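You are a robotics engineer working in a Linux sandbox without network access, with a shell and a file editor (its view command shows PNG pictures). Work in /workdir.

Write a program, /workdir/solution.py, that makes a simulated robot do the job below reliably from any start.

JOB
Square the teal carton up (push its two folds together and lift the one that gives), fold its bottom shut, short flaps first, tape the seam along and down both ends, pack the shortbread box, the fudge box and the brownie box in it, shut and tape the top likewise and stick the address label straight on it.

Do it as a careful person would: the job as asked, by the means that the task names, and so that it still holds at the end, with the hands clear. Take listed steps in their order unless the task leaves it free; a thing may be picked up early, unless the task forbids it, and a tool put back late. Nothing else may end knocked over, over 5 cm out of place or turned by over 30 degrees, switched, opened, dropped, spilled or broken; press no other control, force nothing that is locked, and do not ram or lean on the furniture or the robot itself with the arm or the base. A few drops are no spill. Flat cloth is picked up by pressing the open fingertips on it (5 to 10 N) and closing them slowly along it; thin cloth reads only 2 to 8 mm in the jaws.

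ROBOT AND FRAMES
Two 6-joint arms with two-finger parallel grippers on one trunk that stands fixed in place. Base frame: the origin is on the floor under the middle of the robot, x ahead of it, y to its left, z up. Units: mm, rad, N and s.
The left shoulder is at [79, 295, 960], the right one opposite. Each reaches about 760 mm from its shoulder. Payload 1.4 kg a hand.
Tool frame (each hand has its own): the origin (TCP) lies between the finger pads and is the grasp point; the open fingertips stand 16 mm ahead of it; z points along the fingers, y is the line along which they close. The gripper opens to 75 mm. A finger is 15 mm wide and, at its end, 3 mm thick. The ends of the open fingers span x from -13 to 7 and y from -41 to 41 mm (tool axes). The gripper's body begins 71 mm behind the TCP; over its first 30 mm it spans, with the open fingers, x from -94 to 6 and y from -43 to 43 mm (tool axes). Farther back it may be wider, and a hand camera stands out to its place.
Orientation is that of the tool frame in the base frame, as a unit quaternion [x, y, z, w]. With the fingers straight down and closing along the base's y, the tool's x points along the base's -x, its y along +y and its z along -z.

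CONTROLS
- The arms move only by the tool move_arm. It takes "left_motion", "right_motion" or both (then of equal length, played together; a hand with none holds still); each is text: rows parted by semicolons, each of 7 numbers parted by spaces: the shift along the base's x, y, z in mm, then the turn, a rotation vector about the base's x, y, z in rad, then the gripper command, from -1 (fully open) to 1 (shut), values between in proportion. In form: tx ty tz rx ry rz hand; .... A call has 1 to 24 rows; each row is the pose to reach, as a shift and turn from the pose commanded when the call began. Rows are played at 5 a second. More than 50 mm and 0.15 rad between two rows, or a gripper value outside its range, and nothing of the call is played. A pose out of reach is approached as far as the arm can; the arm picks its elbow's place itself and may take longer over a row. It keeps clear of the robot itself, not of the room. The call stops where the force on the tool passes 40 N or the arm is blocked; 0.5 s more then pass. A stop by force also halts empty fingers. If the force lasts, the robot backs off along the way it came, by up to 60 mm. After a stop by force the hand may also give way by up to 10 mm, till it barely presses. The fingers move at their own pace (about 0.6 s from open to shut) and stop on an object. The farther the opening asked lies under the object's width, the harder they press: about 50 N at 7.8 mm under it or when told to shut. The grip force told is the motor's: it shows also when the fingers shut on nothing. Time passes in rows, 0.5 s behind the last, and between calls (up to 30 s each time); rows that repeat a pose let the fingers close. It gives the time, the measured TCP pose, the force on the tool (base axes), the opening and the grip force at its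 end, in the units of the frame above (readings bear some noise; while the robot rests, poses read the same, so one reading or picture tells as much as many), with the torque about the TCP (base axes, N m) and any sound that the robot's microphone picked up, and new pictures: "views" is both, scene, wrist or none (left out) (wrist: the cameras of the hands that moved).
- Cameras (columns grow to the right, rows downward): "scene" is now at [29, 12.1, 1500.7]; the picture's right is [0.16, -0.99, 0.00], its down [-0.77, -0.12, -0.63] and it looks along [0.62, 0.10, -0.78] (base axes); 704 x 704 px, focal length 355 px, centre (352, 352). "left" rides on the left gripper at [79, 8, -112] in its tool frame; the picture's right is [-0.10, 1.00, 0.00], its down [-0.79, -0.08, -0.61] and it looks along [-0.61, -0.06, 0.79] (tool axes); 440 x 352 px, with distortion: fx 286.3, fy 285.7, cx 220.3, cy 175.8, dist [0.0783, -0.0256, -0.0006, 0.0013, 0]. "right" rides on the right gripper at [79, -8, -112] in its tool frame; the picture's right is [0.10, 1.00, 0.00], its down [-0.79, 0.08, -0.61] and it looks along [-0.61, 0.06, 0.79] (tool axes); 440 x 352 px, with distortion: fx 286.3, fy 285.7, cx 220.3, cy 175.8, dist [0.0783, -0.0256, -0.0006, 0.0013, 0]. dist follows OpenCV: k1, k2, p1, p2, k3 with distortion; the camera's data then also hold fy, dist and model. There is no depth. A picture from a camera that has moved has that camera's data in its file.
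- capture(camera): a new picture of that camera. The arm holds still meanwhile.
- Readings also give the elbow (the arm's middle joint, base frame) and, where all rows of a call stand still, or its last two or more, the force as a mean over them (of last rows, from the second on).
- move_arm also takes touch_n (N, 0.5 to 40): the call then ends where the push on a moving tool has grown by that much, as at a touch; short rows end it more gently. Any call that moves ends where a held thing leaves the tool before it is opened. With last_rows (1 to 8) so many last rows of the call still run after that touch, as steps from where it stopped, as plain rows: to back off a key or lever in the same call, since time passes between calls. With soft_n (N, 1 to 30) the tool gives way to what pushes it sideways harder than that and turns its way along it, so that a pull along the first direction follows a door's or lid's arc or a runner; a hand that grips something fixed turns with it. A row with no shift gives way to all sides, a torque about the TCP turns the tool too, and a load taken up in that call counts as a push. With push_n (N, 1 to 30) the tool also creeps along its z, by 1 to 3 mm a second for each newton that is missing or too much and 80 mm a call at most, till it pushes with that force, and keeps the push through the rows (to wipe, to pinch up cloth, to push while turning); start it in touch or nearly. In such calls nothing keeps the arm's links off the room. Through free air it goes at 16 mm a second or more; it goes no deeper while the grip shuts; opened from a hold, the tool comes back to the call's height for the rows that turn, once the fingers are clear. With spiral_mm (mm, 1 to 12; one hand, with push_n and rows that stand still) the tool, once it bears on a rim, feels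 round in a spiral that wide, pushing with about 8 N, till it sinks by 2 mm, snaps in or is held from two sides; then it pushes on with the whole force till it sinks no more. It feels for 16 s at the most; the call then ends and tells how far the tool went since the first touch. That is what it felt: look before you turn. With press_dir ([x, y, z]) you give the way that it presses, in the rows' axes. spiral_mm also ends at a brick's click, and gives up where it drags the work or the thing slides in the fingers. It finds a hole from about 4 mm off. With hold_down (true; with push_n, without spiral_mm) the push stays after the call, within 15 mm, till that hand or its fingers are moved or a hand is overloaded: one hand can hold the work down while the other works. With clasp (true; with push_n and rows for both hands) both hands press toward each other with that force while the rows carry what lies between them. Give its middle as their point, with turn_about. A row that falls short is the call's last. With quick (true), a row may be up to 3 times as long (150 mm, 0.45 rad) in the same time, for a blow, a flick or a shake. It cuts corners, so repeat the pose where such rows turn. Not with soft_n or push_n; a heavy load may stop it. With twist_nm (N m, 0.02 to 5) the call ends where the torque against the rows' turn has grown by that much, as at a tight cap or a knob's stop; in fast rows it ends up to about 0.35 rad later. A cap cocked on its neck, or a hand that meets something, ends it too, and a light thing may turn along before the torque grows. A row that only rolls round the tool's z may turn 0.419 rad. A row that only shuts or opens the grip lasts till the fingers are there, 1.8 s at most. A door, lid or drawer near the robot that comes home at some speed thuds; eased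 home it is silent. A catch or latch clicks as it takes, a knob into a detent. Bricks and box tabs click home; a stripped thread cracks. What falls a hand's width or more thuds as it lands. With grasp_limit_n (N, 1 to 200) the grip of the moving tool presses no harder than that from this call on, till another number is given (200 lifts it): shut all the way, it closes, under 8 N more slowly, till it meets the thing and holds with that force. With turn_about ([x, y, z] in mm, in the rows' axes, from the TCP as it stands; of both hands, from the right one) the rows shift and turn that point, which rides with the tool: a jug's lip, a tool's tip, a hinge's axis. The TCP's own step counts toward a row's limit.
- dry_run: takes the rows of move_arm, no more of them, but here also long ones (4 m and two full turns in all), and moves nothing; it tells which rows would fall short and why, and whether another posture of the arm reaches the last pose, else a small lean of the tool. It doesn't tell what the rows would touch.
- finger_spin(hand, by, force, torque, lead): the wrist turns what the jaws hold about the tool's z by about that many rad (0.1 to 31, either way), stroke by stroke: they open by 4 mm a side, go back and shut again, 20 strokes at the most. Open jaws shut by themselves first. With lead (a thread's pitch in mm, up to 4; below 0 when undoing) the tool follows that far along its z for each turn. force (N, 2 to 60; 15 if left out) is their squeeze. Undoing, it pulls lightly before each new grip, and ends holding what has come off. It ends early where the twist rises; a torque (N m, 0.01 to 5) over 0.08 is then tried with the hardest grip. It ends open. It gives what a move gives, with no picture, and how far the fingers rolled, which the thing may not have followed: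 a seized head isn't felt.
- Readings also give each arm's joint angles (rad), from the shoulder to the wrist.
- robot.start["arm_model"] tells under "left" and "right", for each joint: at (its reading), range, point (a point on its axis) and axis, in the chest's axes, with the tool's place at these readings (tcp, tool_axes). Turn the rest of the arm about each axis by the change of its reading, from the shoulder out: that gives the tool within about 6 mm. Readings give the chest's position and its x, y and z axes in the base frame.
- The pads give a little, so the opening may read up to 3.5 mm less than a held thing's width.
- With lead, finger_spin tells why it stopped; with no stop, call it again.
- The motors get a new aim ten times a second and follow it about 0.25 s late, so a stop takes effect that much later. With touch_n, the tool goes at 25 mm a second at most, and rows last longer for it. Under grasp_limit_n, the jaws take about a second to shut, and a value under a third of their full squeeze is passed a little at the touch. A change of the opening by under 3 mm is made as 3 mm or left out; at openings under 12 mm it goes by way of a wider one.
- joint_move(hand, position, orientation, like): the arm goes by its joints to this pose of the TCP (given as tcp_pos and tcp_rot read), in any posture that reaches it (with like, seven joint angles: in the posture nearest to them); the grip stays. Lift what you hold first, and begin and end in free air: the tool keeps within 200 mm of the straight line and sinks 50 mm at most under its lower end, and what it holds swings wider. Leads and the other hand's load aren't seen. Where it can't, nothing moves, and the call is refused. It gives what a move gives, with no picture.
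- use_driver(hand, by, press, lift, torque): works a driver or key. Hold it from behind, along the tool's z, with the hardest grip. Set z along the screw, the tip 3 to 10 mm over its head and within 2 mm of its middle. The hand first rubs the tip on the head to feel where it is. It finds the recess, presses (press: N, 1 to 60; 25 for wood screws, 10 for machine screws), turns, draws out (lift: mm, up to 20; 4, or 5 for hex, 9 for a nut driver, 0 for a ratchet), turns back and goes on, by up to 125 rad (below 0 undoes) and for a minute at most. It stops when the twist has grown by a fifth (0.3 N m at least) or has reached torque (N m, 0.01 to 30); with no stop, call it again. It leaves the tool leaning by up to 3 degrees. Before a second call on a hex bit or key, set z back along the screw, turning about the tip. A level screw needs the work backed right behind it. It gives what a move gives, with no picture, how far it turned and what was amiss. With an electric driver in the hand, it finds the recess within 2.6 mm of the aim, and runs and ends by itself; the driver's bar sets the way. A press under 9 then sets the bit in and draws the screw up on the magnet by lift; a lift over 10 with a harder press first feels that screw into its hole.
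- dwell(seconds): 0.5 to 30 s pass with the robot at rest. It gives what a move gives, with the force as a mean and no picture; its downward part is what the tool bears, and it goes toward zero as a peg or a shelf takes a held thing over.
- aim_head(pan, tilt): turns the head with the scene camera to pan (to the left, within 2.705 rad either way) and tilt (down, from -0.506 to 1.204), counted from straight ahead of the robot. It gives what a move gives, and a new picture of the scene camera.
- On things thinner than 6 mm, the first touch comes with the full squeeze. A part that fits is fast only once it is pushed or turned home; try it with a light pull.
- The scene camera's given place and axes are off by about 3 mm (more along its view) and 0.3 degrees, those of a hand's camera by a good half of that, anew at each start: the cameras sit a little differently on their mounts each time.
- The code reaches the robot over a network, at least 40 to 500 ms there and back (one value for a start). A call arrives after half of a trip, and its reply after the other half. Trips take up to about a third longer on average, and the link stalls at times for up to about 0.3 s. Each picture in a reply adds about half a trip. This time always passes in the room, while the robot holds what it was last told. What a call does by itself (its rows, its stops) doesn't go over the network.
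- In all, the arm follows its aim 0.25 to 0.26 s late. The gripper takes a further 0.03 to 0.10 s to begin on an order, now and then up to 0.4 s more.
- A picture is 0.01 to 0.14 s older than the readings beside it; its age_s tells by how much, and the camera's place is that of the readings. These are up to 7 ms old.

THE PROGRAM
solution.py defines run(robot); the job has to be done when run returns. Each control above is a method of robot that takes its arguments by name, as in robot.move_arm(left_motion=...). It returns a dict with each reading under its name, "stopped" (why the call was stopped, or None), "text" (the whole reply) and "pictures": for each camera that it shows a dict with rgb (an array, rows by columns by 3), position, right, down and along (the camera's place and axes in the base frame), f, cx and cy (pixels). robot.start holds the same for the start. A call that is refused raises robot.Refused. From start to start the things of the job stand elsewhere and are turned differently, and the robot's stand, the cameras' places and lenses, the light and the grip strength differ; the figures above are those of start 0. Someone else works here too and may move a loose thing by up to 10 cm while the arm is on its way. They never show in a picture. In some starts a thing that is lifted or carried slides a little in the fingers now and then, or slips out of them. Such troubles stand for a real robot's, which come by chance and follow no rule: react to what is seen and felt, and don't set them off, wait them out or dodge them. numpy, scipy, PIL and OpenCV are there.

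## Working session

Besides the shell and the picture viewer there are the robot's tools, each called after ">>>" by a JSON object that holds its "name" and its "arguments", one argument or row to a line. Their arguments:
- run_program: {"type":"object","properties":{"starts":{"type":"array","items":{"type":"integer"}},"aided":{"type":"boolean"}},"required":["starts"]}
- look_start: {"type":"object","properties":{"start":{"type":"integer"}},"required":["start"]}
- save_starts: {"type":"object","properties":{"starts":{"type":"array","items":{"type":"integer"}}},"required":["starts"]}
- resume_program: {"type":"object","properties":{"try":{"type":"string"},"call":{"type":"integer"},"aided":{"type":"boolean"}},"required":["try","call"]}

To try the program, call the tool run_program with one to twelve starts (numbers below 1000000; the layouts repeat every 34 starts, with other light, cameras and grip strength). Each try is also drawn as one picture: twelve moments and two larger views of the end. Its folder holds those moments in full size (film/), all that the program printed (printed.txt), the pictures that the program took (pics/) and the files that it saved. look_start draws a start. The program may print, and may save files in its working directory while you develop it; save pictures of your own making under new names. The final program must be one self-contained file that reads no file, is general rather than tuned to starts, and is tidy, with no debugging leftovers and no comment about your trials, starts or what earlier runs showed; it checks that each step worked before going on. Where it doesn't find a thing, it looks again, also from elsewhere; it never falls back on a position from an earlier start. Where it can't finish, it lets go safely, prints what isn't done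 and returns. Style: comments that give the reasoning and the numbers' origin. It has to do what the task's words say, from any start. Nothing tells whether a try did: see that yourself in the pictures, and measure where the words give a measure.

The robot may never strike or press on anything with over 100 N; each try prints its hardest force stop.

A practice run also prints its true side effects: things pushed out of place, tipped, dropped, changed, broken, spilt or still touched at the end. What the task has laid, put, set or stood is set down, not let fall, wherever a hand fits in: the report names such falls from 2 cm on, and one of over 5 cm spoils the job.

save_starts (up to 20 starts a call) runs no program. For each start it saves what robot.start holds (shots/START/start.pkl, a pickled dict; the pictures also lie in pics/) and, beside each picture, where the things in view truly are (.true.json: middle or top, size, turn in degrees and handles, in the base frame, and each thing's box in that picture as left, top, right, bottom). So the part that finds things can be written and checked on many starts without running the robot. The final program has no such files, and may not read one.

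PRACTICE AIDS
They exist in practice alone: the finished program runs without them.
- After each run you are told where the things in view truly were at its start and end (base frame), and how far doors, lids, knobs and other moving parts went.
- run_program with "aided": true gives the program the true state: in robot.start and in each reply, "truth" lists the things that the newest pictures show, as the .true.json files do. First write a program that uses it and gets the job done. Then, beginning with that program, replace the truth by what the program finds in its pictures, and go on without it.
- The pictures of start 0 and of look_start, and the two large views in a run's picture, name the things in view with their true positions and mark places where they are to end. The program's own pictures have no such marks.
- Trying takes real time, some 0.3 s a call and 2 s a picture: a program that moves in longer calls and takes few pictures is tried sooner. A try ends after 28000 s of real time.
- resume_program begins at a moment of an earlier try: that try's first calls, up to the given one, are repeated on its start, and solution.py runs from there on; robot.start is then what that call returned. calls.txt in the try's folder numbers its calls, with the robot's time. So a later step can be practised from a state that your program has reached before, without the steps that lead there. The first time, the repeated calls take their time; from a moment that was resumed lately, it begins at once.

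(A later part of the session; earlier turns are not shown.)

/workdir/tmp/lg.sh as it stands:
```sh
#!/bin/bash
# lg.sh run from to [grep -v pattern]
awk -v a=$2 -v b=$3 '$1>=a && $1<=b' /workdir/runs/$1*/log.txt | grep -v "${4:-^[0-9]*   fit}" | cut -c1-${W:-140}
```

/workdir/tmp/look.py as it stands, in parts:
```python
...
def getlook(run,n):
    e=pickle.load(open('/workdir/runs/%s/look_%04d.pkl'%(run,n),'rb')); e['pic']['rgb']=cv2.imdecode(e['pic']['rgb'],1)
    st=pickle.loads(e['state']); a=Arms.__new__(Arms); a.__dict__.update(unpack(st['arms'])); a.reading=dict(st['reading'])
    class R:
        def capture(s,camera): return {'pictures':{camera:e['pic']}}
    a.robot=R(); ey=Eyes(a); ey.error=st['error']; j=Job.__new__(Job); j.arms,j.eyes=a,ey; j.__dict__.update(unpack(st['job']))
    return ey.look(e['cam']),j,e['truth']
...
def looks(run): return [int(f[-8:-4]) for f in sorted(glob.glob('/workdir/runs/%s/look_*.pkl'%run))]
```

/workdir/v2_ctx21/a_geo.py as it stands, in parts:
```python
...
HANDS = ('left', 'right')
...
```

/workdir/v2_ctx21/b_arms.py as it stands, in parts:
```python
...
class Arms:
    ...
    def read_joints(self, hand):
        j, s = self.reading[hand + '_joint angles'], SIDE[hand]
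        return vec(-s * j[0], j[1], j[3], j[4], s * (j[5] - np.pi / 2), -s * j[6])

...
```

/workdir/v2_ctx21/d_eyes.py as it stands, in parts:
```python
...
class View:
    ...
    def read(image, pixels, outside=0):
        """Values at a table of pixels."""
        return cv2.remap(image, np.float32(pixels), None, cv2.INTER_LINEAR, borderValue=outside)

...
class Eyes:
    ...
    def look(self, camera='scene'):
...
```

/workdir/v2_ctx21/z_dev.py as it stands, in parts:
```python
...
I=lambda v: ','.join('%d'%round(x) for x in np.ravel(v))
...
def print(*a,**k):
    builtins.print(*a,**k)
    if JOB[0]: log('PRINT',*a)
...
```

```bash
cd /workdir; sed -n 116,128p runs/123_start195/calls.txt | cut -c1-420; sed -n 141,143p runs/123_start195/calls.txt | cut -c1-600; sed -n 1,130p v2/e_steps.py
```

```text
116 302.5 s move_arm
117 304.4 s move_arm
118 304.6 s capture
119 312.3 s move_arm
120 317.5 s move_arm
121 319.6 s move_arm
122 321.4 s move_arm
123 322.6 s move_arm
124 323.6 s move_arm
125 324.6 s move_arm
126 325.5 s move_arm
127 327.8 s move_arm
128 329.4 s move_arm
141 365.8 s move_arm
142 366.9 s move_arm
143 368.2 s move_arm


# ------------------------------------------------------------ squaring up

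SLIDE_N = 6.0


def press_key(p, way, dip, width, force):
    """The fingertips side by side on a level surface, pressing down."""
    return Key(p + 7 * np.cos(dip) * Z, axes(heading(way, dip), y=heading(way + np.pi / 2)), width, -force * Z)


def plan_slide(stages, things):
    """Each hand presses on its own half of the flat carton: so far apart, they also turn it."""
    def paths(v):
        return {hand: [press_key(c.middle - 100 * SIDE[hand] * c.R[:, 0], way + c.yaw - stages[0].yaw, dip, 0, SLIDE_N) for c in stages]
                for hand, (way, dip) in zip(HANDS, v.reshape(2, 2))}

    def margins(v):
        ends = {hand: keys[::4] + [k.but(45 * Z, force=ZERO) for k in keys[::4]] for hand, keys in paths(v).items()}
        return np.r_[rate(ends, things, spare=25, table=False), 30 * v[1::2]]
    v, margin = best(margins, [-0.8, 1, 0, 1], [-1.5, 0.6, -1, 0.6], [0.5, 1.5, 1.2, 1.5], 100)
    return paths(v), margin


def flap_hand(c, dip, skew, side):
    """The right hand pointing along the back wall's bottom flap when that is raised by dip; its camera is on the right for side 1."""
    along = c.R @ vec(0, np.cos(dip), -np.sin(dip))
    return axes(along * np.cos(skew) - c.R[:, 0] * np.sin(skew), x=c.R[:, 0] * side)


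def lower_finger(p, R, width, force=ZERO):
    """The key that puts the tip of the lower finger at p."""
    return Key(p + R[:, 1] * np.sign(R[2, 1]) * width / 2, R, width, force)


PRY_X = -77.0  # along the back wall's flap, from its middle: here the front wall's flap lies flat beneath it, 5 mm lower
GRIP_X, GRIP_REACH = -10.0, 25.0


def crease(c, x=GRIP_X):
    return c.at(*(c.rise + (x, -RIM['long'], CARD / 2)))


def raised(c, dip):
    """Unit vectors out along the back wall's bottom flap, and off its outer face."""
    return c.R @ vec(0, -np.cos(dip), np.sin(dip)), c.R @ vec(0, np.sin(dip), np.cos(dip))


def flap_edge(c, angle, x=PRY_X):
    out, off = raised(c, angle)
    return crease(c, x) + FLAP * out - CARD / 2 * off


def flap_key(c, dip, skew, side, x=GRIP_X, reach=GRIP_REACH, width=0.0):
    return Key(crease(c, x) + reach * raised(c, dip)[0], flap_hand(c, dip, skew, side), width)


def pick_flap_keys(c, v, side):
    """The left hand holds the flat carton down; the right lifts the upper flap's edge, bends it and takes it."""
    turn, dip, lift, x, y = v
    z = heading(turn, dip)
    hold = Key(c.at(x, y, CARD), axes(z, y=cross(Z, z)), 75)
    R = flap_hand(c, lift, 0, side)
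    right = [lower_finger(flap_edge(c, 0) + c.R @ vec(0, y, z), R, PRY_WIDTH) for y, z in ((12, 60), (-RUN_UP, -3))]
    right += [lower_finger(flap_edge(c, angle) + 5 * R[:, 2], R, PRY_WIDTH, 5 * Z + 2.5 * c.R[:, 1]) for angle in (0, rad(35))]
    right += [flap_key(c, angle, 0, side, PRY_X, 55).but(torque=-LONG_NM * c.R[:, 0]) for angle in (lift, rad(60))]
    right += [flap_key(c, lift, 0, side, PRY_X, reach, 44) for reach in (55, 84)]
    return {'left': [hold.but(60 * Z)] + [hold.but(force=-HOLD_N * Z - c.R[:, 1])] * 6, 'right': right}


def entry_keys(c, lift, skew, side):
    """The jaws slide over the raised flap, and close in as they near the table."""
    now = -c.flaps[BOTTOM, 'back']
    way = (now, 92, 50), (now, 68, 50), (0.8 * now + 0.2 * lift, 48, 40), ((now + lift) / 2, GRIP_REACH, 22), (lift, GRIP_REACH, 0)
    return [flap_key(c, angle, skew, side, reach=reach, width=width).but(R=flap_hand(c, lift, skew, side)) for angle, reach, width in way]


RAISED, ENOUGH = rad(34), rad(22)  # how far the flap stays up after prying, and how far it has to for the jaws
HOLD_N = 13.0
PRY_WIDTH, RUN_UP = 36.0, 16.0
LONG_NM = 0.4


def swing_stages(c, v):
    """The carton as the left fold is pushed toward the right one and that rises."""
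    shears = np.linspace(max(c.shear, rad(4)), rad(104), 11)
    parts = np.clip(shears / rad(80) - 0.3, 0, 1)
    shifts = np.outer(parts - parts[0], c.R @ vec(v[5], v[6], 0))
    return [c.but(x=c.x + x, y=c.y + y, shear=shear) for shear, (x, y, _) in zip(shears, shifts)]


def swing_keys(c, v, side):
    turn, dip0, dip1, lift, skew = v[:5]
    left, right = [], []
    for now in swing_stages(c, v):
        wall = c.R @ now.rise / SHORT
        push = (5 - 1.1 * now.shear) * cross(c.R[:, 1], wall)
        part = min(1, now.shear / rad(80))
        z = heading(turn, dip0 + (dip1 - dip0) * part)
        R = axes(z, x=cross(z, Z)) @ spin(2, v[7] * (1 - part))  # at first it may be rolled, to pass the label's feeder
        left.append(Key(now.at(-LONG / 2, -20, 0) + 28 * wall - 5 * unit(push), R, 0, push))
        key = flap_key(now, lift, skew, side)
        right.append(key.but(force=-push, torque=cross(left[-1].p - key.p, -push) / 1000))
    return {'left': left, 'right': right}


def overbend_stages(c):
    return [c.but(shear=s) for s in np.linspace(c.shear, rad(135), 4)]


def overbend_keys(c, lift, skew, side):
    keys = []
    for now in overbend_stages(c):
        key, force = flap_key(now, lift, skew, side), -5 * Z - c.R[:, 0] * (now.shear < rad(125))
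        keys.append(key.but(force=force, torque=cross(now.at(-70, -RIM['long'], 0) - key.p, force) / 1000))
    return keys


def with_flap(c, dip):
    return c.but(flaps={**c.flaps, (BOTTOM, 'back'): -dip})


def camera_sides(c):
    """The sides of the right hand's camera at which its wrist can roll to the flap."""
    return [side for side in (1, -1) if inverse('right', crease(c), flap_hand(c, rad(55), 0, side))[1] > 0.05] or [1]


def plan_pry(c, things):
    def margins(side, v):
```

```bash
cd /workdir; cat tmp/look.py; cat tmp/lk.py; export OMP_NUM_THREADS=1; python3 - <<'E'
exec(open('/workdir/tmp/look.py').read())
for run in ['123_start195','123_start186','123_start192']:
  for n in looks(run):
    if n<100 or n>200: continue
    v,job,T=getlook(run,n)
    r=job.arms.reading
    if v.camera!='scene': print(run,n,v.camera,*[(h[0],job.arms.read_joints(h).round(2),I(r[h+'_force'])) for h in HANDS])
E
```

```text
exec(open('/workdir/tmp/vlib.py').read())
import glob
def getlook(run,n):
    e=pickle.load(open('/workdir/runs/%s/look_%04d.pkl'%(run,n),'rb')); e['pic']['rgb']=cv2.imdecode(e['pic']['rgb'],1)
    st=pickle.loads(e['state']); a=Arms.__new__(Arms); a.__dict__.update(unpack(st['arms'])); a.reading=dict(st['reading'])
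    class R:
        def capture(s,camera): return {'pictures':{camera:e['pic']}}
    a.robot=R(); ey=Eyes(a); ey.error=st['error']; j=Job.__new__(Job); j.arms,j.eyes=a,ey; j.__dict__.update(unpack(st['job']))
    return ey.look(e['cam']),j,e['truth']
CLS={'Key':Key,'Block':Block,'Carton':Carton}
def unpack(o):
    if isinstance(o,dict): return {k:unpack(v) for k,v in o.items()}
    if isinstance(o,list): return [unpack(v) for v in o]
    if isinstance(o,tuple) and len(o)==3 and isinstance(o[0],str) and o[0]=='@': x=object.__new__(CLS[o[1]]); x.__dict__.update(o[2]); return x
    return o
def looks(run): return [int(f[-8:-4]) for f in sorted(glob.glob('/workdir/runs/%s/look_*.pkl'%run))]
"""lk.py run scale cols x y w h n... : crops of saved looks (wrist views whole)"""
import sys,pickle,cv2,numpy as np,glob
run=glob.glob('/workdir/runs/%s*'%sys.argv[1])[0]; sc=float(sys.argv[2]); cols=int(sys.argv[3]); x,y,w,h=map(int,sys.argv[4:8]); ims=[]
for n in sys.argv[8:]:
    r=run
    if '/' in n: r,n=n.split('/'); r=glob.glob('/workdir/runs/%s*'%r)[0]
    e=pickle.load(open(r+'/look_%04d.pkl'%int(n),'rb')); im=cv2.imdecode(e['pic']['rgb'],1)[...,::-1]
    im=im[y:y+h,x:x+w] if e['cam']=='scene' else im[:290]
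    im=cv2.resize(im,None,fx=sc*w/im.shape[1],fy=sc*w/im.shape[1],interpolation=cv2.INTER_CUBIC); im=(255*(im/255.)**0.8).astype('uint8')
    cv2.putText(im,n,(4,16),0,0.55,(0,0,255),2); ims.append(im)
H=max(i.shape[0] for i in ims);W=max(i.shape[1] for i in ims); ims=[cv2.copyMakeBorder(i,0,H-i.shape[0],0,W-i.shape[1],0) for i in ims]
while len(ims)%cols: ims.append(ims[0]*0)
cv2.imwrite('/workdir/tmp/s.png',np.vstack([np.hstack(ims[i:i+cols]) for i in range(0,len(ims),cols)]))
123_start195 100 right ('l', array([ 1.13, -0.14,  1.71,  1.  , -0.03,  0.08]), '0,1,0') ('r', array([-0.45,  0.21,  2.37,  0.4 , -0.58,  1.19]), '3,-2,-4')
123_start195 118 right ('l', array([-0.74,  1.08,  0.84,  0.58, -0.38,  0.67]), '3,-2,2') ('r', array([ 0.61,  0.13,  2.67, -0.29, -0.42, -1.15]), '1,0,3')
123_start195 137 right ('l', array([ 0.73, -0.17,  1.41,  1.22,  0.35, -0.04]), '2,1,1') ('r', array([ 0.16, -0.36,  2.03,  0.91,  0.05, -1.51]), '2,-1,1')
123_start195 154 right ('l', array([ 1.13, -0.11,  1.68,  1.04,  0.  ,  0.08]), '2,2,3') ('r', array([ 0.16, -0.36,  2.05,  0.9 ,  0.03, -1.51]), '3,0,3')
123_start195 160 right ('l', array([-0.74,  1.1 ,  0.81,  0.62, -0.38,  0.67]), '-6,4,1') ('r', array([ 0.6 ,  0.14,  2.67, -0.3 , -0.42, -1.16]), '0,0,3')
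123_start195 182 right ('l', array([ 1.13, -0.12,  1.71,  0.99, -0.02,  0.1 ]), '2,3,2') ('r', array([ 0.15, -0.37,  2.05,  0.9 ,  0.04, -1.51]), '1,-2,0')
123_start195 188 right ('l', array([-0.74,  1.09,  0.84,  0.55, -0.43,  0.7 ]), '0,2,0') ('r', array([ 0.6 ,  0.13,  2.68, -0.31, -0.43, -1.15]), '-3,-2,2')
123_start186 100 right ('l', array([ 1.15, -0.1 ,  1.69,  1.1 ,  0.02, -0.03]), '0,1,0') ('r', array([ 0.21,  1.02,  1.02,  0.7 ,  0.59, -0.84]), '0,0,4')
123_start186 108 right ('l', array([ 1.16, -0.1 ,  1.69,  1.1 ,  0.02, -0.03]), '0,2,0') ('r', array([-0.42,  0.35,  2.19,  0.64, -0.7 ,  1.67]), '0,-1,-3')
123_start186 123 right ('l', array([ 1.17, -0.11,  1.72,  1.1 ,  0.01, -0.02]), '2,4,3') ('r', array([ 0.71,  0.64,  1.72,  0.14,  0.11, -0.18]), '-1,0,3')
123_start186 130 right ('l', array([ 1.17, -0.11,  1.72,  1.1 ,  0.01, -0.02]), '2,2,2') ('r', array([ 0.92,  0.92,  1.18,  0.76,  0.56, -1.13]), '-4,-6,-2')
123_start186 136 right ('l', array([-0.8 ,  1.08,  0.92,  0.66, -0.63,  0.83]), '-2,3,2') ('r', array([-0.16, -0.05,  2.74, -0.16,  0.27,  1.19]), '1,-2,2')
123_start186 161 right ('l', array([ 1.17, -0.11,  1.71,  1.11,  0.01, -0.02]), '2,3,3') ('r', array([ 0.12, -0.5 ,  2.1 ,  0.93,  0.05, -1.47]), '4,-1,4')
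123_start186 167 right ('l', array([-0.79,  1.09,  0.91,  0.67, -0.64,  0.84]), '-4,4,2') ('r', array([-0.17, -0.04,  2.75, -0.19,  0.27,  1.18]), '0,-1,3')
123_start186 193 right ('l', array([ 1.17, -0.1 ,  1.7 ,  1.11,  0.01, -0.02]), '2,3,3') ('r', array([ 0.12, -0.49,  2.09,  0.94,  0.05, -1.47]), '3,1,1')
123_start186 199 right ('l', array([-0.79,  1.1 ,  0.88,  0.69, -0.63,  0.83]), '-5,5,0') ('r', array([-0.17, -0.04,  2.75, -0.19,  0.27,  1.18]), '1,-1,2')
123_start192 103 left ('l', array([-0.51,  0.33,  1.74,  0.8 ,  0.26,  1.16]), '-4,2,1') ('r', array([-1.14, -0.1 ,  1.7 ,  1.06, -0.01,  0.04]), '1,-1,-1')
123_start192 107 right ('l', array([ 1.17, -0.11,  1.69,  1.12,  0.01, -0.04]), '1,0,-2') ('r', array([0.43, 0.67, 1.38, 0.55, 0.1 , 1.46]), '-9,-6,1')
123_start192 110 left ('l', array([-0.86,  0.32,  1.68,  0.78, -0.1 , -1.03]), '-4,6,-2') ('r', array([-1.14, -0.09,  1.7 ,  1.06, -0.01,  0.04]), '2,-3,2')
123_start192 114 right ('l', array([ 1.17, -0.11,  1.71,  1.12,  0.01, -0.04]), '2,0,0') ('r', array([ 0.54,  0.75,  1.14,  0.8 ,  0.14, -1.25]), '-11,-7,-2')
123_start192 119 right ('l', array([ 1.17, -0.11,  1.71,  1.12,  0.01, -0.04]), '1,2,0') ('r', array([-0.53,  0.45,  1.41,  0.86,  0.12,  1.5 ]), '-7,4,-3')
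123_start192 122 left ('l', array([-0.78,  0.91,  1.12,  1.07, -0.16, -0.84]), '-11,11,-1') ('r', array([-1.14, -0.09,  1.7 ,  1.06, -0.01,  0.04]), '1,-3,2')
123_start192 124 left ('l', array([-0.95,  0.78,  1.48,  0.73,  0.37,  1.52]), '2,-1,-2') ('r', array([-1.14, -0.09,  1.7 ,  1.06, -0.01,  0.04]), '2,-4,2')
123_start192 127 left ('l', array([-0.96,  0.81,  1.66,  0.3 , -0.58, -1.75]), '-2,4,2') ('r', array([-1.14, -0.09,  1.7 ,  1.06, -0.01,  0.04]), '2,-2,0')
123_start192 130 left ('l', array([-1.13,  1.09,  1.06,  1.12,  0.7 ,  0.1 ]), '1,-2,0') ('r', array([-1.14, -0.09,  1.71,  1.06, -0.02,  0.04]), '1,-1,1')
123_start192 134 right ('l', array([ 1.17, -0.1 ,  1.7 ,  1.11,  0.01, -0.05]), '0,0,3') ('r', array([ 0.04,  0.72,  1.54,  0.6 , -0.04,  0.46]), '0,-1,1')
123_start192 136 right ('l', array([ 1.17, -0.1 ,  1.7 ,  1.11,  0.01, -0.05]), '0,-1,2') ('r', array([-0.2 ,  0.38,  2.7 , -0.64, -0.25, -1.63]), '-1,2,4')
123_start192 139 right ('l', array([ 1.17, -0.1 ,  1.7 ,  1.11,  0.01, -0.05]), '0,0,2') ('r', array([ 0.67,  0.38,  2.42, -0.25, -0.1 ,  1.89]), '-1,-2,5')
123_start192 142 right ('l', array([ 1.17, -0.1 ,  1.71,  1.11,  0.01, -0.05]), '0,0,2') ('r', array([ 0.19,  0.94,  1.21,  0.88, -0.52, -1.43]), '1,1,2')
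123_start192 148 right ('l', array([ 1.17, -0.1 ,  1.71,  1.11,  0.01, -0.05]), '0,0,1') ('r', array([-0.54,  0.96,  0.95,  0.99,  0.17, -0.76]), '-4,2,2')
123_start192 155 right ('l', array([ 1.17, -0.1 ,  1.71,  1.11,  0.01, -0.05]), '-1,-1,1') ('r', array([ 0.62,  0.73,  1.6 ,  0.21,  0.41, -0.52]), '-2,-2,3')
123_start192 162 right ('l', array([ 1.17, -0.1 ,  1.71,  1.1 ,  0.01, -0.05]), '0,-1,0') ('r', array([-0.92,  0.54,  1.9 ,  0.74,  0.69, -1.61]), '2,-6,-4')
123_start192 180 right ('l', array([-0.67,  0.95,  1.13,  0.59, -0.39,  0.6 ]), '3,-1,3') ('r', array([ 0.76,  0.15,  2.6 , -0.21, -0.49, -0.91]), '1,0,2')
```

```bash
cd /workdir; W=150 tmp/lg.sh 123_start179 478 630 'carton [0-9]' | head -70; grep -n 'hold tape gun' runs/123_start*/log.txt | awk '{print $1,$NF}' | sed 's/runs.123_start//; s/.log.txt:[0-9]*//' | tr '\n' ' '
```

```text
478   hold flap 2.6
482 ===== 8 tape the top 1299.0
482 TAKE_GUN
484   fit right 20 380,-541,34 0.92 1.00
484 again right tape gun 380,-541,34 true 382,-538,769,35
486   hold tape gun 21.8
489   hold tape gun 21.8
489 SHUT_LONG
496   stands 0.00
496   seam tip -8,10,-5 33.9 33.5
496 RUN_TAPE
497   roll -135,-50,85 -135,-1,-50
498   roll -126,-50,85 -130,-1,-49
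499   roll -120,-50,85 -125,1,-47  rip
500   roll -125,-25,85 -126,2,-31
501   roll -125,-2,85 -81,5,-1  rip
502   roll -126,-2,85 -117,-4,0
503   roll -125,18,85 -119,-3,18
504   roll -109,18,86 -111,-1,19
505   roll -109,12,86 -109,4,7
506   roll -109,12,86 -107,6,-2
507   roll -75,12,95 -69,3,-1
508   roll -45,12,105 -41,4,0
509    plan_steady 78,83,137,34,43,13,17,133,110,117,54,39
512   roll 0,12,118 -2,0,3  rip
513   roll 40,12,132 35,-1,4  rip
514   roll 75,12,146 71,-3,6  rip
515   roll 91,12,146 99,-4,1  rip
516   roll 93,9,146 95,-5,8
517   roll 119,9,146 118,-1,10
518   roll 119,-15,146 119,0,-14
519   roll 115,-15,146 104,8,-14
520   roll 104,-15,146 102,-6,-14  rip
521   roll 104,-35,146 103,-4,-33  rip
522   roll 104,-53,146 104,-2,-51  rip
523   roll 104,-53,138 104,0,-52
524    ! None heard: snap
524   roll 104,-53,130 105,-1,-51  snap
525   roll 114,-50,138 114,1,-50
526   roll 160,-50,138 160,1,-51
527   roll 160,60,110 161,-1,62
528   roll -200,70,80 -200,1,72
530 LET_GO
531 PUT_BACK right
537 strip good False
539 taped False 67,100 0,100 0,100
539 TAKE_GUN
541   fit right 20 376,-545,34 0.94 1.00
541 again right tape gun 376,-545,34 true 383,-537,769,36
543   hold tape gun 21.8
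545    ! stopped in row 4 (right hand): the held thing left the tool; the commanded pose is now the measured one heard: thud
545 PRINT trying again: stopped in row 4 (right hand): the held thing left the tool; the commanded pose is now the measured one
545 LET_GO
546    ! None heard: thud
554   fit right 30 376,-536,43 0.00 0.79
554   fit right 30 371,-553,37 0.00 0.60
574 PRINT trying again: the tape gun was not found
574 LET_GO
602   fit left 30 514,416,-4 0.07 0.95
602   fit left 30 511,418,1 0.16 1.00
602 PRINT trying again: the tape gun was not found
602 LET_GO
627 PRINT TROUBLE Trouble('the tape gun was not found') [('tape', 2613), ('look', 2606), ('locate', 2031)]
627 PRINT 1:72 2:115 3:170 4:242 5:298 6:331 7:404 8:482
173:234 21.8 173:424 21.9 173:438 21.9 173:441 21.9 173:637 21.9 173:640 21.9 173:694 21.8 174:90 21.9 174:239 21.9 174:242 21.9 174:295 21.9 174:298 21.9 175:79 21.8 175:310 21.8 175:313 21.8 175:584 21.8 175:587 21.8 175:640 21.8 179:76 21.8 179:246 21.8 179:249 21.8 179:486 21.8 179:489 21.8 179:543 21.8 180:86 21.8 180:281 21.8 180:284 21.8 180:529 21.8 180:532 21.8 180:584 21.8 183:88 21.7 183:300 21.7 183:303 21.7 183:357 21.7 183:360 21.7 183:385 21.7 183:399 21.7 183:402 21.7 183:427 22.0 183:430 21.7 186:95 21.9 186:364 21.9 186:367 21.9 186:421 21.9 186:424 21.9 186:621 21.9 186:624 21.9 186:678 21.9 187:80 21.8 187:270 21.8 187:273 21.8 187:491 21.8 187:494 21.8 187:547 21.8 192:150 22.0 192:298 21.8 192:301 21.8 193:80 22.0 193:313 22.0 193:316 22.0 193:509 22.0 193:512 22.0 193:565 22.0 195:76 21.8 198:94 21.8 198:259 21.8 198:262 21.8 198:314 21.8 198:317 22.0 198:535 21.8 198:538 21.8 198:591 21.8 
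```

```bash
cd /workdir; W=150 tmp/lg.sh 123_start183 255 440 'carton \(90\|12\) \|  fit\|      [lr] ' | head -90
```

```text
264   carton 30 0.79 450,-188 y-57 t1 s90 f-32,90,0,90 true 454,-187 y-59 t1 s90 f-31,90,0,90
264 CENTRE
267   hold flap 2.7
271   carton 30 0.74 442,-192 y-52 t1 s90 f-31,90,0,90 true 446,-191 y-52 t1 s87 f-31,90,0,90
271 BEND back
271    plan_bend ('left', '42,37,165,21,55,68')
274   hold flap 2.7
280   hold flap 2.7
283   carton 30 0.77 443,-191 y-53 t1 s90 f-31,90,43,90 true 448,-190 y-53 t1 s87 f-31,90,43,90
283 BEND front
283    plan_bend ('left', '31,16,161,21,50,68')
287   hold flap 2.7
293   hold flap 2.7
296   carton 30 0.90 440,-189 y-53 t1 s90 f42,90,38,90 true 444,-189 y-53 t1 s90 f43,90,38,90
296 ===== 4 tape the bottom 835.2
296 TAKE_GUN
298 again right tape gun 389,-574,35 true 383,-581,769,35
300   hold tape gun 21.7
303   hold tape gun 21.7
303 SHUT_LONG
306   carton 15 0.97 439,-185 y-53 t1 s90 f43,90,37,90 true 443,-189 y-53 t1 s90 f43,86,38,90
310   carton 25 0.88 436,-184 y-53 t1 s90 f90,90,90,90 true 441,-186 y-54 t1 s90 f90,90,90,90
310   stands 0.00
310   seam tip -13,16,-7 33.8 33.5
310 RUN_TAPE
311   roll -135,-50,85 -138,-1,-50
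312   roll -126,-50,85 -126,-1,-51
313   roll -120,-50,85 -122,1,-49  rip
314   roll -122,-25,85 -123,1,-29  rip
315   roll -122,-2,85 -76,6,-1
316   roll -123,-2,85 -115,-4,1
317   roll -122,18,85 -119,-2,16
318   roll -106,18,86 -109,-1,21
319   roll -106,12,86 -101,7,1
320   roll -106,12,86 -102,6,-3
321   roll -75,12,95 -76,2,0
322   roll -45,12,105 -44,2,0
323    plan_steady 64,74,165,26,31,52,6,208,110,117,29,27
326   roll 0,12,118 -3,0,3  rip
327   roll 40,12,132 37,-3,5  rip, rip
328   roll 75,12,146 75,-3,7  rip
329   roll 94,12,146 102,-3,-1  rip
330   roll 96,9,146 98,-4,8
331   roll 122,9,146 121,0,9
332   roll 122,-15,146 122,-1,-12
333   roll 118,-15,146 105,6,-12
334   roll 104,-15,146 98,-2,-13  rip
335   roll 104,-35,146 99,-1,-36  rip
336   roll 104,-53,146 99,0,-53  rip
337   roll 104,-53,138 99,-1,-56
338    ! None heard: snap
338   roll 104,-53,130 99,0,-57  snap
339   roll 114,-50,138 114,-1,-55
340   roll 160,-50,138 159,-1,-55
341   roll 160,60,110 160,-2,57
342   roll -200,70,80 -201,0,67
344 LET_GO
345 PUT_BACK right
351 strip good False
353   carton 30 0.88 445,-186 y-50 t1 s90 f90,90,90,90 true 450,-187 y-50 t1 s90 f90,90,90,90
353 taped False 100,100 0,100 0,100
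353 TAKE_GUN
355 again right tape gun 386,-576,36 true 387,-580,769,36
357   hold tape gun 21.7
360   hold tape gun 21.7
360 SHUT_LONG
363   carton 15 0.69 443,-174 y-50 t1 s90 f90,90,90,90 true 450,-187 y-50 t1 s90 f90,90,90,90
367   carton 25 0.92 448,-185 y-50 t1 s90 f90,90,90,90 true 455,-187 y-51 t1 s90 f90,90,90,90
367 PRINT trying again: the long flaps are not shut
367 LET_GO
370 PUT_BACK right
378   carton 30 0.95 453,-191 y-50 t1 s90 f90,90,90,90 true 458,-191 y-51 t1 s90 f90,90,90,90
378   carton 30 0.68 453,-191 y-50 t1 s90 f47,90,60,90 true 458,-192 y-51 t1 s90 f47,90,60,90
378   carton 30 0.95 453,-191 y-50 t1 s90 f90,90,90,90 true 458,-191 y-51 t1 s90 f90,90,90,90
381 locate tape gun 392,-580,37 true 388,-582,769,37
381 TAKE_GUN
383 again right tape gun 386,-581,37 true 388,-582,769,37
385   hold tape gun 21.7
386    ! stopped in row 7 (right hand): the held thing left the tool; the commanded pose is now the measured one
386 PRINT trying again: stopped in row 7 (right hand): the held thing left the tool; the commanded pose is now the measured one
386 LET_GO
392   carton 30 0.95 453,-191 y-50 t1 s90 f90,90,90,90 true 458,-192 y-51 t1 s90 f90,90,90,90
392   carton 30 0.67 454,-192 y-50 t1 s90 f47,90,60,90 true 458,-192 y-51 t1 s90 f47,90,60,90
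392   carton 30 0.95 453,-191 y-50 t1 s90 f90,90,90,90 true 458,-192 y-51 t1 s90 f90,90,90,90
395 locate tape gun 391,-594,40 true 387,-597,769,41
395 TAKE_GUN
397 again right tape gun 385,-594,41 true 387,-597,769,41
399   hold tape gun 21.7
402   hold tape gun 21.7
402 SHUT_LONG
```

```bash
cd /workdir; grep -h '^5[01][0-9] ' runs/123_start179/log.txt | cut -c1-200 | sed -n 1,22p; for s in 173 174 175 179 180 183 186 187 192 193 198; do echo "== $s"; grep -h 'roll -1[0-9][0-9],-2,85\|roll -75\|roll 75,\|strip good\|taped' runs/123_start$s/log.txt | sed 's/^[0-9]* *//' | tr '\n' '|' | sed 's/roll //g; s/strip good//g'; echo; done; python3 tmp/lk.py 123_start179 3 3 290 190 190 170 300 539 123_start183/353 123_start183/378 123_start186/$(grep 'taped' runs/123_start186/log.txt | head -1 | cut -d' ' -f1) 123_start198/$(grep 'taped' runs/123_start198/log.txt | head -1 | cut -d' ' -f1) 2>&1 | tail -1; ls runs/123_start179/look_0[23]*
```

```text
500   roll -125,-25,85 -126,2,-31
501   roll -125,-2,85 -81,5,-1  rip
502   roll -126,-2,85 -117,-4,0
503   roll -125,18,85 -119,-3,18
504   roll -109,18,86 -111,-1,19
505   roll -109,12,86 -109,4,7
506   roll -109,12,86 -107,6,-2
507   roll -75,12,95 -69,3,-1
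508   roll -45,12,105 -41,4,0
509    plan_steady 78,83,137,34,43,13,17,133,110,117,54,39
512   roll 0,12,118 -2,0,3  rip
513   roll 40,12,132 35,-1,4  rip
514   roll 75,12,146 71,-3,6  rip
515   roll 91,12,146 99,-4,1  rip
516   roll 93,9,146 95,-5,8
517   roll 119,9,146 118,-1,10
518   roll 119,-15,146 119,0,-14
519   roll 115,-15,146 104,8,-14
== 173
-121,-2,85 -118,1,0|-122,-2,85 -122,0,0|-75,12,95 -75,1,8  rip|75,12,146 75,-1,11  rip| True|taped True 0,100 0,100 0,100|-123,-2,85 -123,1,-2|-124,-2,85 -127,-1,1|-75,12,95 -79,-2,11  rip|75,12,146 75,1,12  rip| True|taped True 0,100 0,100 0,100|
== 174
-123,-2,85 -81,7,-1  rip|-124,-2,85 -117,-4,2|-75,12,95 -76,2,-1|75,12,146 72,-3,6  rip, rip| False|taped False 71,100 0,100 0,100|-124,-2,85 -125,1,-4|-125,-2,85 -130,0,-1|-75,12,95 -80,-1,9  rip|75,12,146 75,-1,13  rip, rip| True|taped True 0,100 0,100 0,100|
== 175
-123,-2,85 -121,0,-4|-124,-2,85 -124,1,-3|-75,12,95 -78,-1,7  rip|75,12,146 75,-1,10  rip| True|taped True 0,100 0,100 0,100|-126,-2,85 -118,1,3|-127,-2,85 -123,0,4|-75,12,95 -82,-2,6  rip|75,12,146 71,-2,11  rip, rip| True|taped True 0,100 0,100 0,100|
== 179
-125,-2,85 -114,-1,3|-126,-2,85 -116,-3,4|-75,12,95 -77,1,4  rip, rip|75,12,146 72,-2,8  rip| True|taped True 0,100 0,100 0,100|-125,-2,85 -81,5,-1  rip|-126,-2,85 -117,-4,0|-75,12,95 -69,3,-1|75,12,146 71,-3,6  rip| False|taped False 67,100 0,100 0,100|
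== 180
-123,-2,85 -123,1,-5|-124,-2,85 -125,1,-3|-75,12,95 -78,2,9  rip|75,12,146 74,0,11  rip, rip| True|taped True 0,100 0,100 0,100|-124,-2,85 -124,3,-7|-125,-2,85 -126,0,-5|-75,12,95 -78,1,9  rip|75,12,146 72,0,10  rip| True|taped True 0,100 0,100 0,100|
== 183
-122,-2,85 -76,6,-1|-123,-2,85 -115,-4,1|-75,12,95 -76,2,0|75,12,146 75,-3,7  rip| False|taped False 100,100 0,100 0,100|
== 186
-124,-2,85 -73,5,-2  rip|-125,-2,85 -114,-7,4|-75,12,95 -73,2,-2|75,12,146 72,-2,6  rip, rip| False|taped False 67,100 0,100 0,100|-125,-2,85 -116,1,6  rip|-126,-2,85 -122,0,6|-75,12,95 -78,0,7  rip|75,12,146 74,-1,11  rip| True|taped True 0,100 0,100 0,100|-127,-2,85 -93,2,3|-128,-2,85 -122,-2,3|-75,12,95 -76,1,2  rip|75,12,146 73,-2,9  rip, rip| True|taped True 0,100 0,100 0,100|
== 187
-125,-2,85 -105,-1,1  rip|-126,-2,85 -118,-2,1|-75,12,95 -75,1,1  rip|75,12,146 75,-3,9  rip, rip| True|taped True 0,100 0,100 0,100|-128,-2,85 -120,0,2  rip|-129,-2,85 -129,0,3|-75,12,95 -80,2,6  rip|75,12,146 73,-1,11  rip, rip| True|taped True 0,100 0,100 0,100|
== 192
-121,-2,85 -121,0,-3  rip|-122,-2,85 -125,1,-3|-75,12,95 -79,0,9  rip|75,12,146 74,0,13  rip| True|taped True 0,100 0,100 0,100|
== 193
-123,-2,85 -114,-2,1  rip|-124,-2,85 -123,-1,2|-75,12,95 -78,0,5  rip|75,12,146 73,-2,10  rip| True|taped True 0,100 0,100 0,100|-126,-2,85 -102,0,6|-127,-2,85 -118,0,4|-75,12,95 -76,2,6  rip|75,12,146 73,-1,11  rip| True|taped True 0,100 0,100 0,100|
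== 198
-125,-2,85 -117,0,1  rip|-126,-2,85 -124,0,0|-75,12,95 -79,-1,7|75,12,146 76,0,12| False|taped False 67,100 100,100 100,100|-124,-2,85 -126,1,-6|-125,-2,85 -131,1,-4|-75,12,95 -80,1,13  rip|75,12,146 75,2,15  rip, rip| False|taped True 0,100 0,100 0,100|-124,-2,85 -96,2,3  rip|-125,-2,85 -116,-2,3|-75,12,95 -76,0,4|75,12,146 77,-3,10  rip, rip| True|taped True 0,100 0,100 0,100|
runs/123_start179/look_0201.pkl
runs/123_start179/look_0204.pkl
runs/123_start179/look_0217.pkl
runs/123_start179/look_0219.pkl
runs/123_start179/look_0229.pkl
runs/123_start179/look_0232.pkl
runs/123_start179/look_0242.pkl
runs/123_start179/look_0244.pkl
runs/123_start179/look_0251.pkl
runs/123_start179/look_0255.pkl
runs/123_start179/look_0298.pkl
runs/123_start179/look_0300.pkl
runs/123_start179/look_0308.pkl
runs/123_start179/look_0311.pkl
runs/123_start179/look_0314.pkl
runs/123_start179/look_0317.pkl
runs/123_start179/look_0325.pkl
runs/123_start179/look_0328.pkl
runs/123_start179/look_0331.pkl
runs/123_start179/look_0334.pkl
runs/123_start179/look_0343.pkl
runs/123_start179/look_0345.pkl
runs/123_start179/look_0352.pkl
runs/123_start179/look_0356.pkl
runs/123_start179/look_0366.pkl
runs/123_start179/look_0369.pkl
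runs/123_start179/look_0379.pkl
runs/123_start179/look_0380.pkl
runs/123_start179/look_0383.pkl
runs/123_start179/look_0388.pkl
runs/123_start179/look_0393.pkl
```

```bash
cd /workdir; W=150 tmp/lg.sh 123_start183 402 440 'XXX' | head -60; grep -h 'seam tip' runs/123_start*/log.txt | awk '{printf "%s ", $4}'; python3 tmp/lk.py 123_start183 3 3 290 190 190 170 310 353 363 367 405 409 2>&1 | tail -1
```

```text
402   hold tape gun 21.7
402 SHUT_LONG
405   carton 15 0.71 452,-179 y-50 t1 s90 f90,90,90,90 true 458,-192 y-51 t1 s90 f90,90,90,90
409   carton 25 0.92 458,-192 y-51 t1 s90 f90,90,90,90 true 464,-194 y-52 t1 s90 f90,90,90,90
409 PRINT trying again: the long flaps are not shut
409 LET_GO
412 PUT_BACK right
420   carton 30 0.90 459,-195 y-51 t1 s90 f90,90,90,90 true 464,-195 y-51 t1 s90 f90,90,90,90
420   carton 30 0.69 459,-195 y-51 t1 s90 f51,90,61,90 true 464,-195 y-51 t1 s90 f51,90,61,90
420   carton 30 0.90 459,-195 y-51 t1 s90 f90,90,90,90 true 464,-195 y-51 t1 s90 f90,90,90,90
423   fit right 30 390,-597,40 0.99 0.81
423   fit right 30 389,-597,41 0.81 0.52
423 locate tape gun 390,-597,40 true 387,-600,769,41
423 TAKE_GUN
425   fit right 20 384,-597,41 0.99 1.00
425 again right tape gun 384,-597,41 true 387,-600,769,41
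427   hold tape gun 22.0
430   hold tape gun 21.7
430 SHUT_LONG
433   carton 15 0.69 457,-180 y-51 t1 s90 f90,90,90,90 true 464,-195 y-51 t1 s90 f90,90,90,90
437   carton 25 0.87 461,-192 y-52 t1 s90 f90,90,90,90 true 468,-195 y-53 t1 s90 f90,90,90,90
437 PRINT TROUBLE Trouble('the long flaps are not shut') [('tape', 2613), ('strip', 2611), ('shut_long', 2531)]
437 PRINT 1:84 2:125 3:216 4:296
-10,13,-6 -11,10,-7 -12,12,-4 -25,26,-7 -14,15,-6 -12,9,-6 -10,12,-5 -8,10,-5 -13,13,-7 -9,10,-7 -13,16,-7 -13,15,-7 -29,24,-11 -12,14,-7 -13,14,-6 -11,11,-5 -16,15,-6 -17,15,-8 -12,9,-8 -15,14,-6 -30,30,-16 -12,11,-6 
```

View /workdir/tmp/s.png

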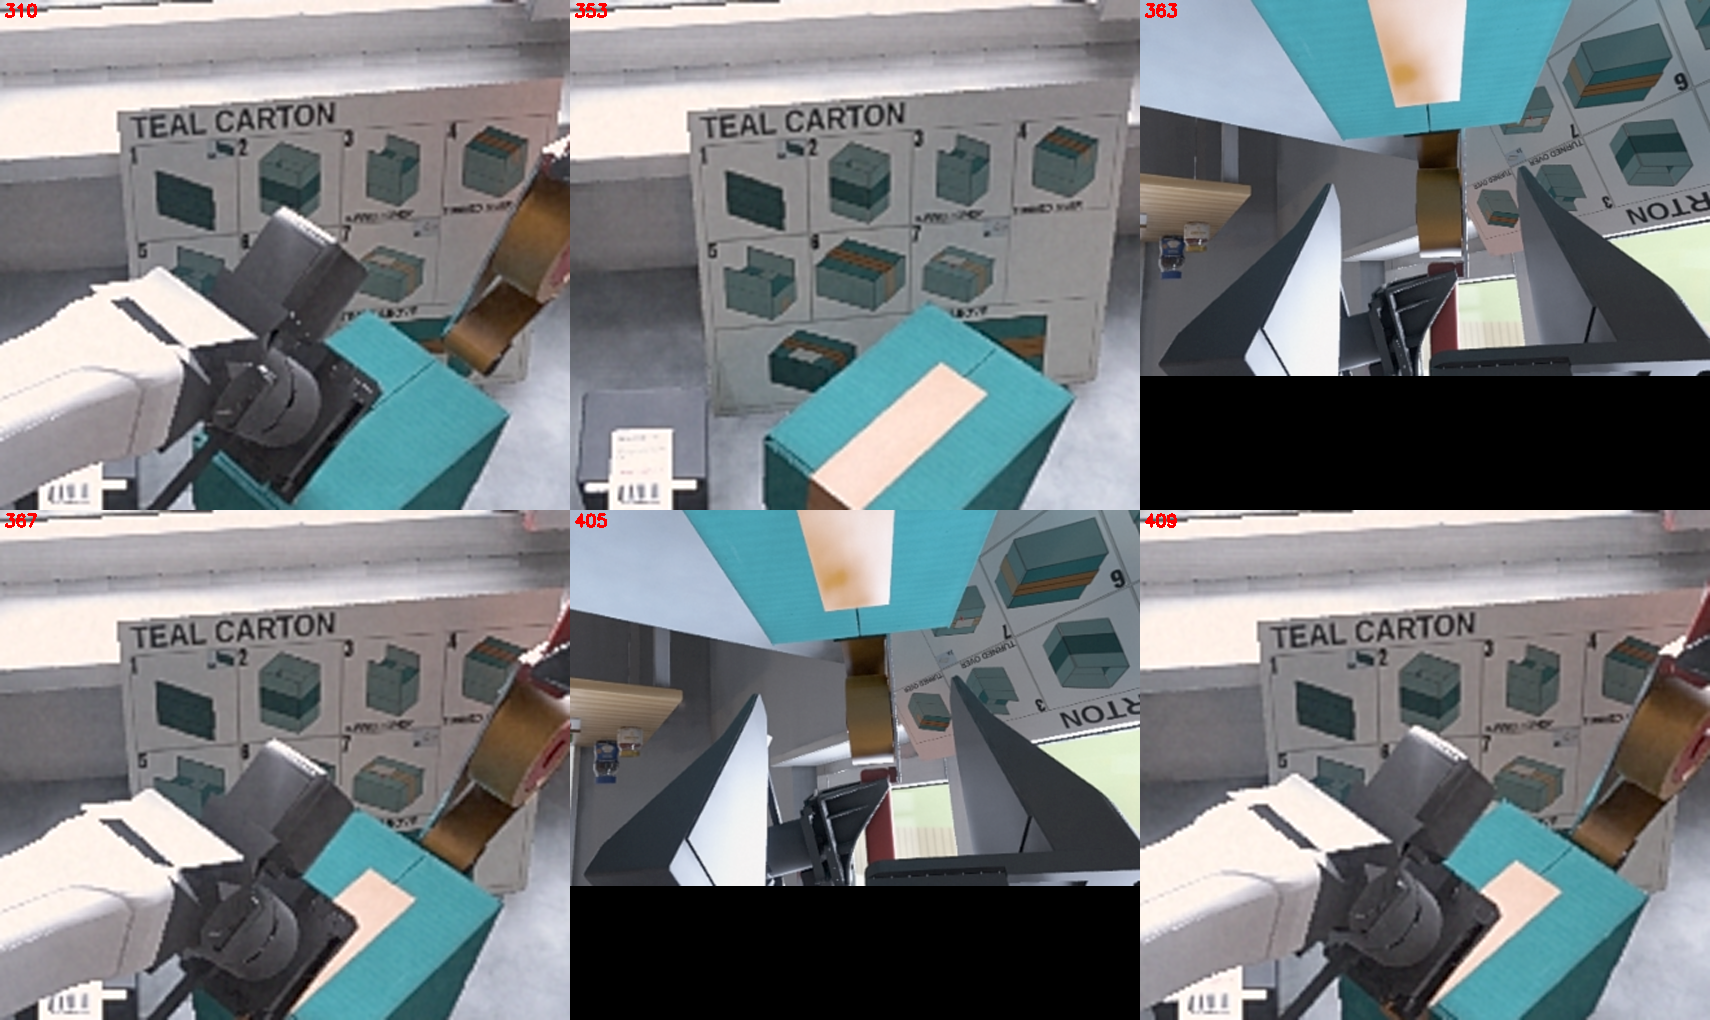

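```bash
cd /workdir; W=170 tmp/lg.sh 123_start174 379 520 'carton [0-9]' | head -64; grep -h -B3 'left the tool' runs/1[012]*_start*/log.txt | grep -v 'PRINT\|^--' | cut -c1-70 | tail -60
```

```text
379 tumbled 489,-148 y-46 t3 s90 f3,-4,-1,4
379 ===== 6 pack the boxes 979.2
379 CENTRE
382   hold flap 2.5
386 PACK_BOX shortbread box
386    plan_pack ((1, 1), '-93,23,47,125,23,74,58,125,36')
386 RELAY shortbread box
386    plan_relay (90, 'right', -1, [-7.2, -0.6, 0.0, 0.0], '316,-346,759')
389   fit right 20 318,219,56 1.00 0.69
389 again right shortbread box 318,219,56 true 317,213,759,-123,0
391   hold shortbread box 49.0
392   hold shortbread box 49.0
395   hold shortbread box 49.0
397 again right shortbread box 306,-348,-79 true 314,-348,759,101,0
397    plan_pack ((1, -1), '39,54,50,125,27,82,61,125,40')
400   fit right 20 307,-344,-79 1.00 1.00
400 again right shortbread box 307,-344,-79 true 314,-348,759,101,0
402   hold shortbread box 49.0
403   hold shortbread box 49.0
405   hold shortbread box 49.0
406   hold shortbread box 49.0
409 CENTRE
409 PACK_BOX fudge box
409    plan_pack ((1, -1), '-99,7,41,125,23,84,50,125,36')
409 RELAY fudge box
409    plan_relay (85, 'left', -1, [-1.06, -0.87, -0.2, 0.0], '336,74,756')
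411   fit left 20 466,236,48 0.88 0.72
411 again left fudge box 466,236,48 true 477,236,756,49,0
413   hold fudge box 47.4
414   hold fudge box 47.4
417   hold fudge box 46.5
419 again left fudge box 340,73,-38 true 343,71,756,-38,0
419    plan_pack ((1, -1), '43,32,44,125,30,82,52,125,34')
423   fit right 20 339,75,-39 1.00 1.00
423 again right fudge box 339,75,-39 true 343,71,756,-38,0
425   hold fudge box 46.5
426   hold fudge box 46.5
427    ! stopped in row 9 (right hand): the held thing left the tool; the commanded pose is now the measured one heard: thud
427 PRINT trying again: stopped in row 9 (right hand): the held thing left the tool; the commanded pose is now the measured one
427 LET_GO
437   fit right 30 320,55,-42 0.54 0.86
441   fit left 30 306,39,-41 0.74 0.81
443   fit left 30 318,30,-42 0.51 0.91
456   fit right 30 336,-627,46 0.11 1.00
468   fit right 30 327,-598,45 0.24 0.98
468 locate fudge box 306,39,-41 true 318,45,764,-42,90
468 PACK_BOX fudge box
468    plan_pack ((1, -1), '54,18,43,125,28,82,51,125,30')
471   fit right 20 312,60,-42 0.72 0.94
471 again right fudge box 312,60,-42 true 318,45,764,-42,90
473   hold fudge box 30.8
473 PRINT trying again: the fudge box is not in the jaws
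473 LET_GO
481   fit right 30 322,57,-42 0.54 0.88
486   fit left 30 309,42,-42 0.55 0.93
488   fit left 30 311,45,-41 0.46 1.00
488 locate fudge box 309,42,-42 true 321,48,764,-42,90
488 PACK_BOX fudge box
488    plan_pack ((1, -1), '52,21,43,125,28,82,51,125,30')
492   fit right 20 314,63,-42 0.71 0.89
492 again right fudge box 314,63,-42 true 321,48,764,-42,90
494   hold fudge box 30.8
494 PRINT trying again: the fudge box is not in the jaws
494 LET_GO
376       right goal 573,-119,901 miss 18,15,71 10,-13,-3 F 0,0,0 w 3.
377         true ('549,-97,793', 129.0, 55) None
377   hold flap 3.1
378    ! stopped in row 3 (right hand): the held thing left the tool; 
155    plan_pry 33,32,33,18,22,73,21,21,19,10
158   carton 12 0.91 455,-223 y-80 t0 s2 f0,0,0,0 true 459,-217 y-80 t
171   hold flap 5.7
172    ! stopped in row 4 (right hand): the held thing left the tool; 
484 again right fudge box 425,111,-14 true 426,113,756,-13,0
486   hold fudge box 46.2
487   hold fudge box 46.2
488    ! stopped in row 4 (right hand): the held thing left the tool; 
83 again right brownie box 561,-80,-92 true 560,-70,758,-90,0
85   hold brownie box 53.6
86   hold brownie box 52.6
87    ! stopped in row 7 (right hand): the held thing left the tool; t
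559   fit left 20 400,44,179 0.99 0.67
559 again left shortbread box 400,44,179 true 414,47,759,1,0
561   hold shortbread box 50.4
562    ! stopped in row 4 (left hand): the held thing left the tool; t
422   fit right 20 387,-574,35 0.94 1.00
422 again right tape gun 387,-574,35 true 383,-579,769,34
424   hold tape gun 21.9
425    ! stopped in row 7 (right hand): the held thing left the tool; 
423 again right fudge box 339,75,-39 true 343,71,756,-38,0
425   hold fudge box 46.5
426   hold fudge box 46.5
427    ! stopped in row 9 (right hand): the held thing left the tool; 
407 again right shortbread box 418,-362,-4 true 434,-354,759,-4,0
409   hold shortbread box 49.3
410   hold shortbread box 49.3
411    ! stopped in row 6 (right hand): the held thing left the tool; 
369   fit right 20 247,193,142 1.00 1.00
369 again right brownie box 247,193,142 true 239,196,758,-37,0
371   hold brownie box 51.2
372    ! stopped in row 4 (right hand): the held thing left the tool; 
541   fit right 20 376,-545,34 0.94 1.00
541 again right tape gun 376,-545,34 true 383,-537,769,36
543   hold tape gun 21.8
545    ! stopped in row 4 (right hand): the held thing left the tool; 
383   fit right 20 386,-581,37 1.00 1.00
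383 again right tape gun 386,-581,37 true 388,-582,769,37
385   hold tape gun 21.7
386    ! stopped in row 7 (right hand): the held thing left the tool; 
```

```bash
cd /workdir; W=150 tmp/lg.sh 123_start192 84 178 'carton [0-9]' | head -50; W=150 tmp/lg.sh 123_start192 384 530 'carton [0-9]' | head -70
```

```text
87   fit right 30 266,-372,-90 0.41 0.89
89   fit right 30 394,150,45 0.02 0.85
91   fit right 30 281,24,-3 0.50 0.68
94   fit left 30 625,67,4 0.52 0.75
99   fit right 30 384,-58,72 0.32 1.00
107   fit right 30 598,-7,-98 0.35 0.96
114   fit right 30 604,17,93 0.13 0.90
114 locate brownie box 270,223,-91 true 599,-75,758,-97,0
119   fit right 30 543,-534,15 0.93 1.00
119   fit right 30 537,-534,16 1.00 1.00
119 locate tape gun 543,-534,15 true 545,-525,769,16
145 calib 406,-246 y-55 t0 s2 f0,0,0,0 true 414,-240 y-54 t0 s2 f0,0,0,0 100,100,100,97,100,100,100,100,100,100,100,100,100,100,100,65,98,100,100,100 
146    plan_swing ('-91,73,40,50,-11', 1, '50,18,52,21,104,55,70,58,47,77,46,37,51,63,99,41,75,50')
146    plan_pry 55,25,24,37,27,84,21,27,19,20
146 ===== 1 make room 387.5
146 PIVOT_GUN
146    plan_pivot 49,65,79,125,32
148   fit right 20 545,-532,15 0.93 0.56
148 again right tape gun 545,-532,15 true 545,-525,769,16
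148    plan_pivot 47,65,80,125,33
150   hold tape gun 22.0
153 RELAY fudge box
153    plan_relay (90, 'right', 1, [-4.04, -0.7, 0.0, 0.0], '330,-534,756')
155   fit right 20 456,36,-106 0.89 0.76
155 again right fudge box 456,36,-106 true 460,30,756,75,0
157   hold fudge box 46.8
158   hold fudge box 46.8
160   hold fudge box 46.8
162 again right fudge box 327,-533,-140 true 336,-527,756,40,0
164 SLIDE_FLAT
164    plan_slide 50,46,85,66,56,107,63,34,45
177 ===== 2 square the carton up 479.8
177 SWING
177 PRY_FLAP
177    plan_pry 77,36,27,35,22,86,22,20,20,18
384 tumbled 478,-138 y-47 t3 s90 f2,-3,0,3
384 ===== 6 pack the boxes 1023.9
384 CENTRE
384 PACK_BOX shortbread box
384    plan_pack ((-1, -1), '40,48,50,125,25,82,61,125,40')
387   fit right 20 312,118,-45 1.00 1.00
387 again right shortbread box 312,118,-45 true 319,118,759,136,0
389   hold shortbread box 49.0
390   hold shortbread box 49.0
391   hold shortbread box 49.0
392   hold shortbread box 49.0
395 CENTRE
395 PACK_BOX fudge box
395    plan_pack ((-1, -1), '58,32,44,125,26,83,52,125,39')
397   fit right 20 322,-533,-140 0.94 1.00
397 again right fudge box 322,-533,-140 true 336,-527,756,40,0
399   hold fudge box 46.8
400   hold fudge box 46.8
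401   hold fudge box 46.8
402   hold fudge box 46.8
406 CENTRE
406 PACK_BOX brownie box
406    plan_pack ((-1, 1), '-65,14,44,125,18,75,52,125,36')
406 RELAY brownie box
406    plan_relay (79, 'left', -1, [-3.26, 0.47, -0.19, 0.08], '290,-34,758')
409   fit left 20 275,243,-91 0.29 1.00
409 PRINT trying again: the brownie box has moved
409 LET_GO
418   fit left 30 273,193,-87 0.02 1.00
422   fit right 30 385,-503,-168 0.00 1.00
424   fit right 30 268,60,90 0.24 1.00
427   fit left 30 274,243,-91 0.26 0.98
439   fit right 30 490,-330,82 0.17 1.00
449 PRINT trying again: the brownie box was not found
449 LET_GO
456   fit right 30 368,-524,9 0.04 0.89
460   fit left 30 267,236,-93 0.00 0.94
473   fit right 30 514,-382,60 0.26 0.90
477   fit right 30 509,-301,21 0.26 0.81
485   fit right 30 261,-471,-91 0.34 0.83
487   fit right 30 262,-354,90 0.33 0.91
489 PRINT trying again: the brownie box was not found
489 LET_GO
496   fit right 30 367,-498,-137 0.05 1.00
500   fit left 30 254,227,-131 0.00 0.86
513   fit right 30 487,-366,16 0.06 1.00
523   fit right 30 261,-465,-91 0.31 0.98
525   fit right 30 254,-572,-90 0.43 0.80
527 PRINT TROUBLE Trouble('the brownie box was not found') [('pack', 2712), ('look', 2707), ('locate', 2031)]
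527 PRINT 1:146 2:177 3:228 4:294 5:351 6:384
```

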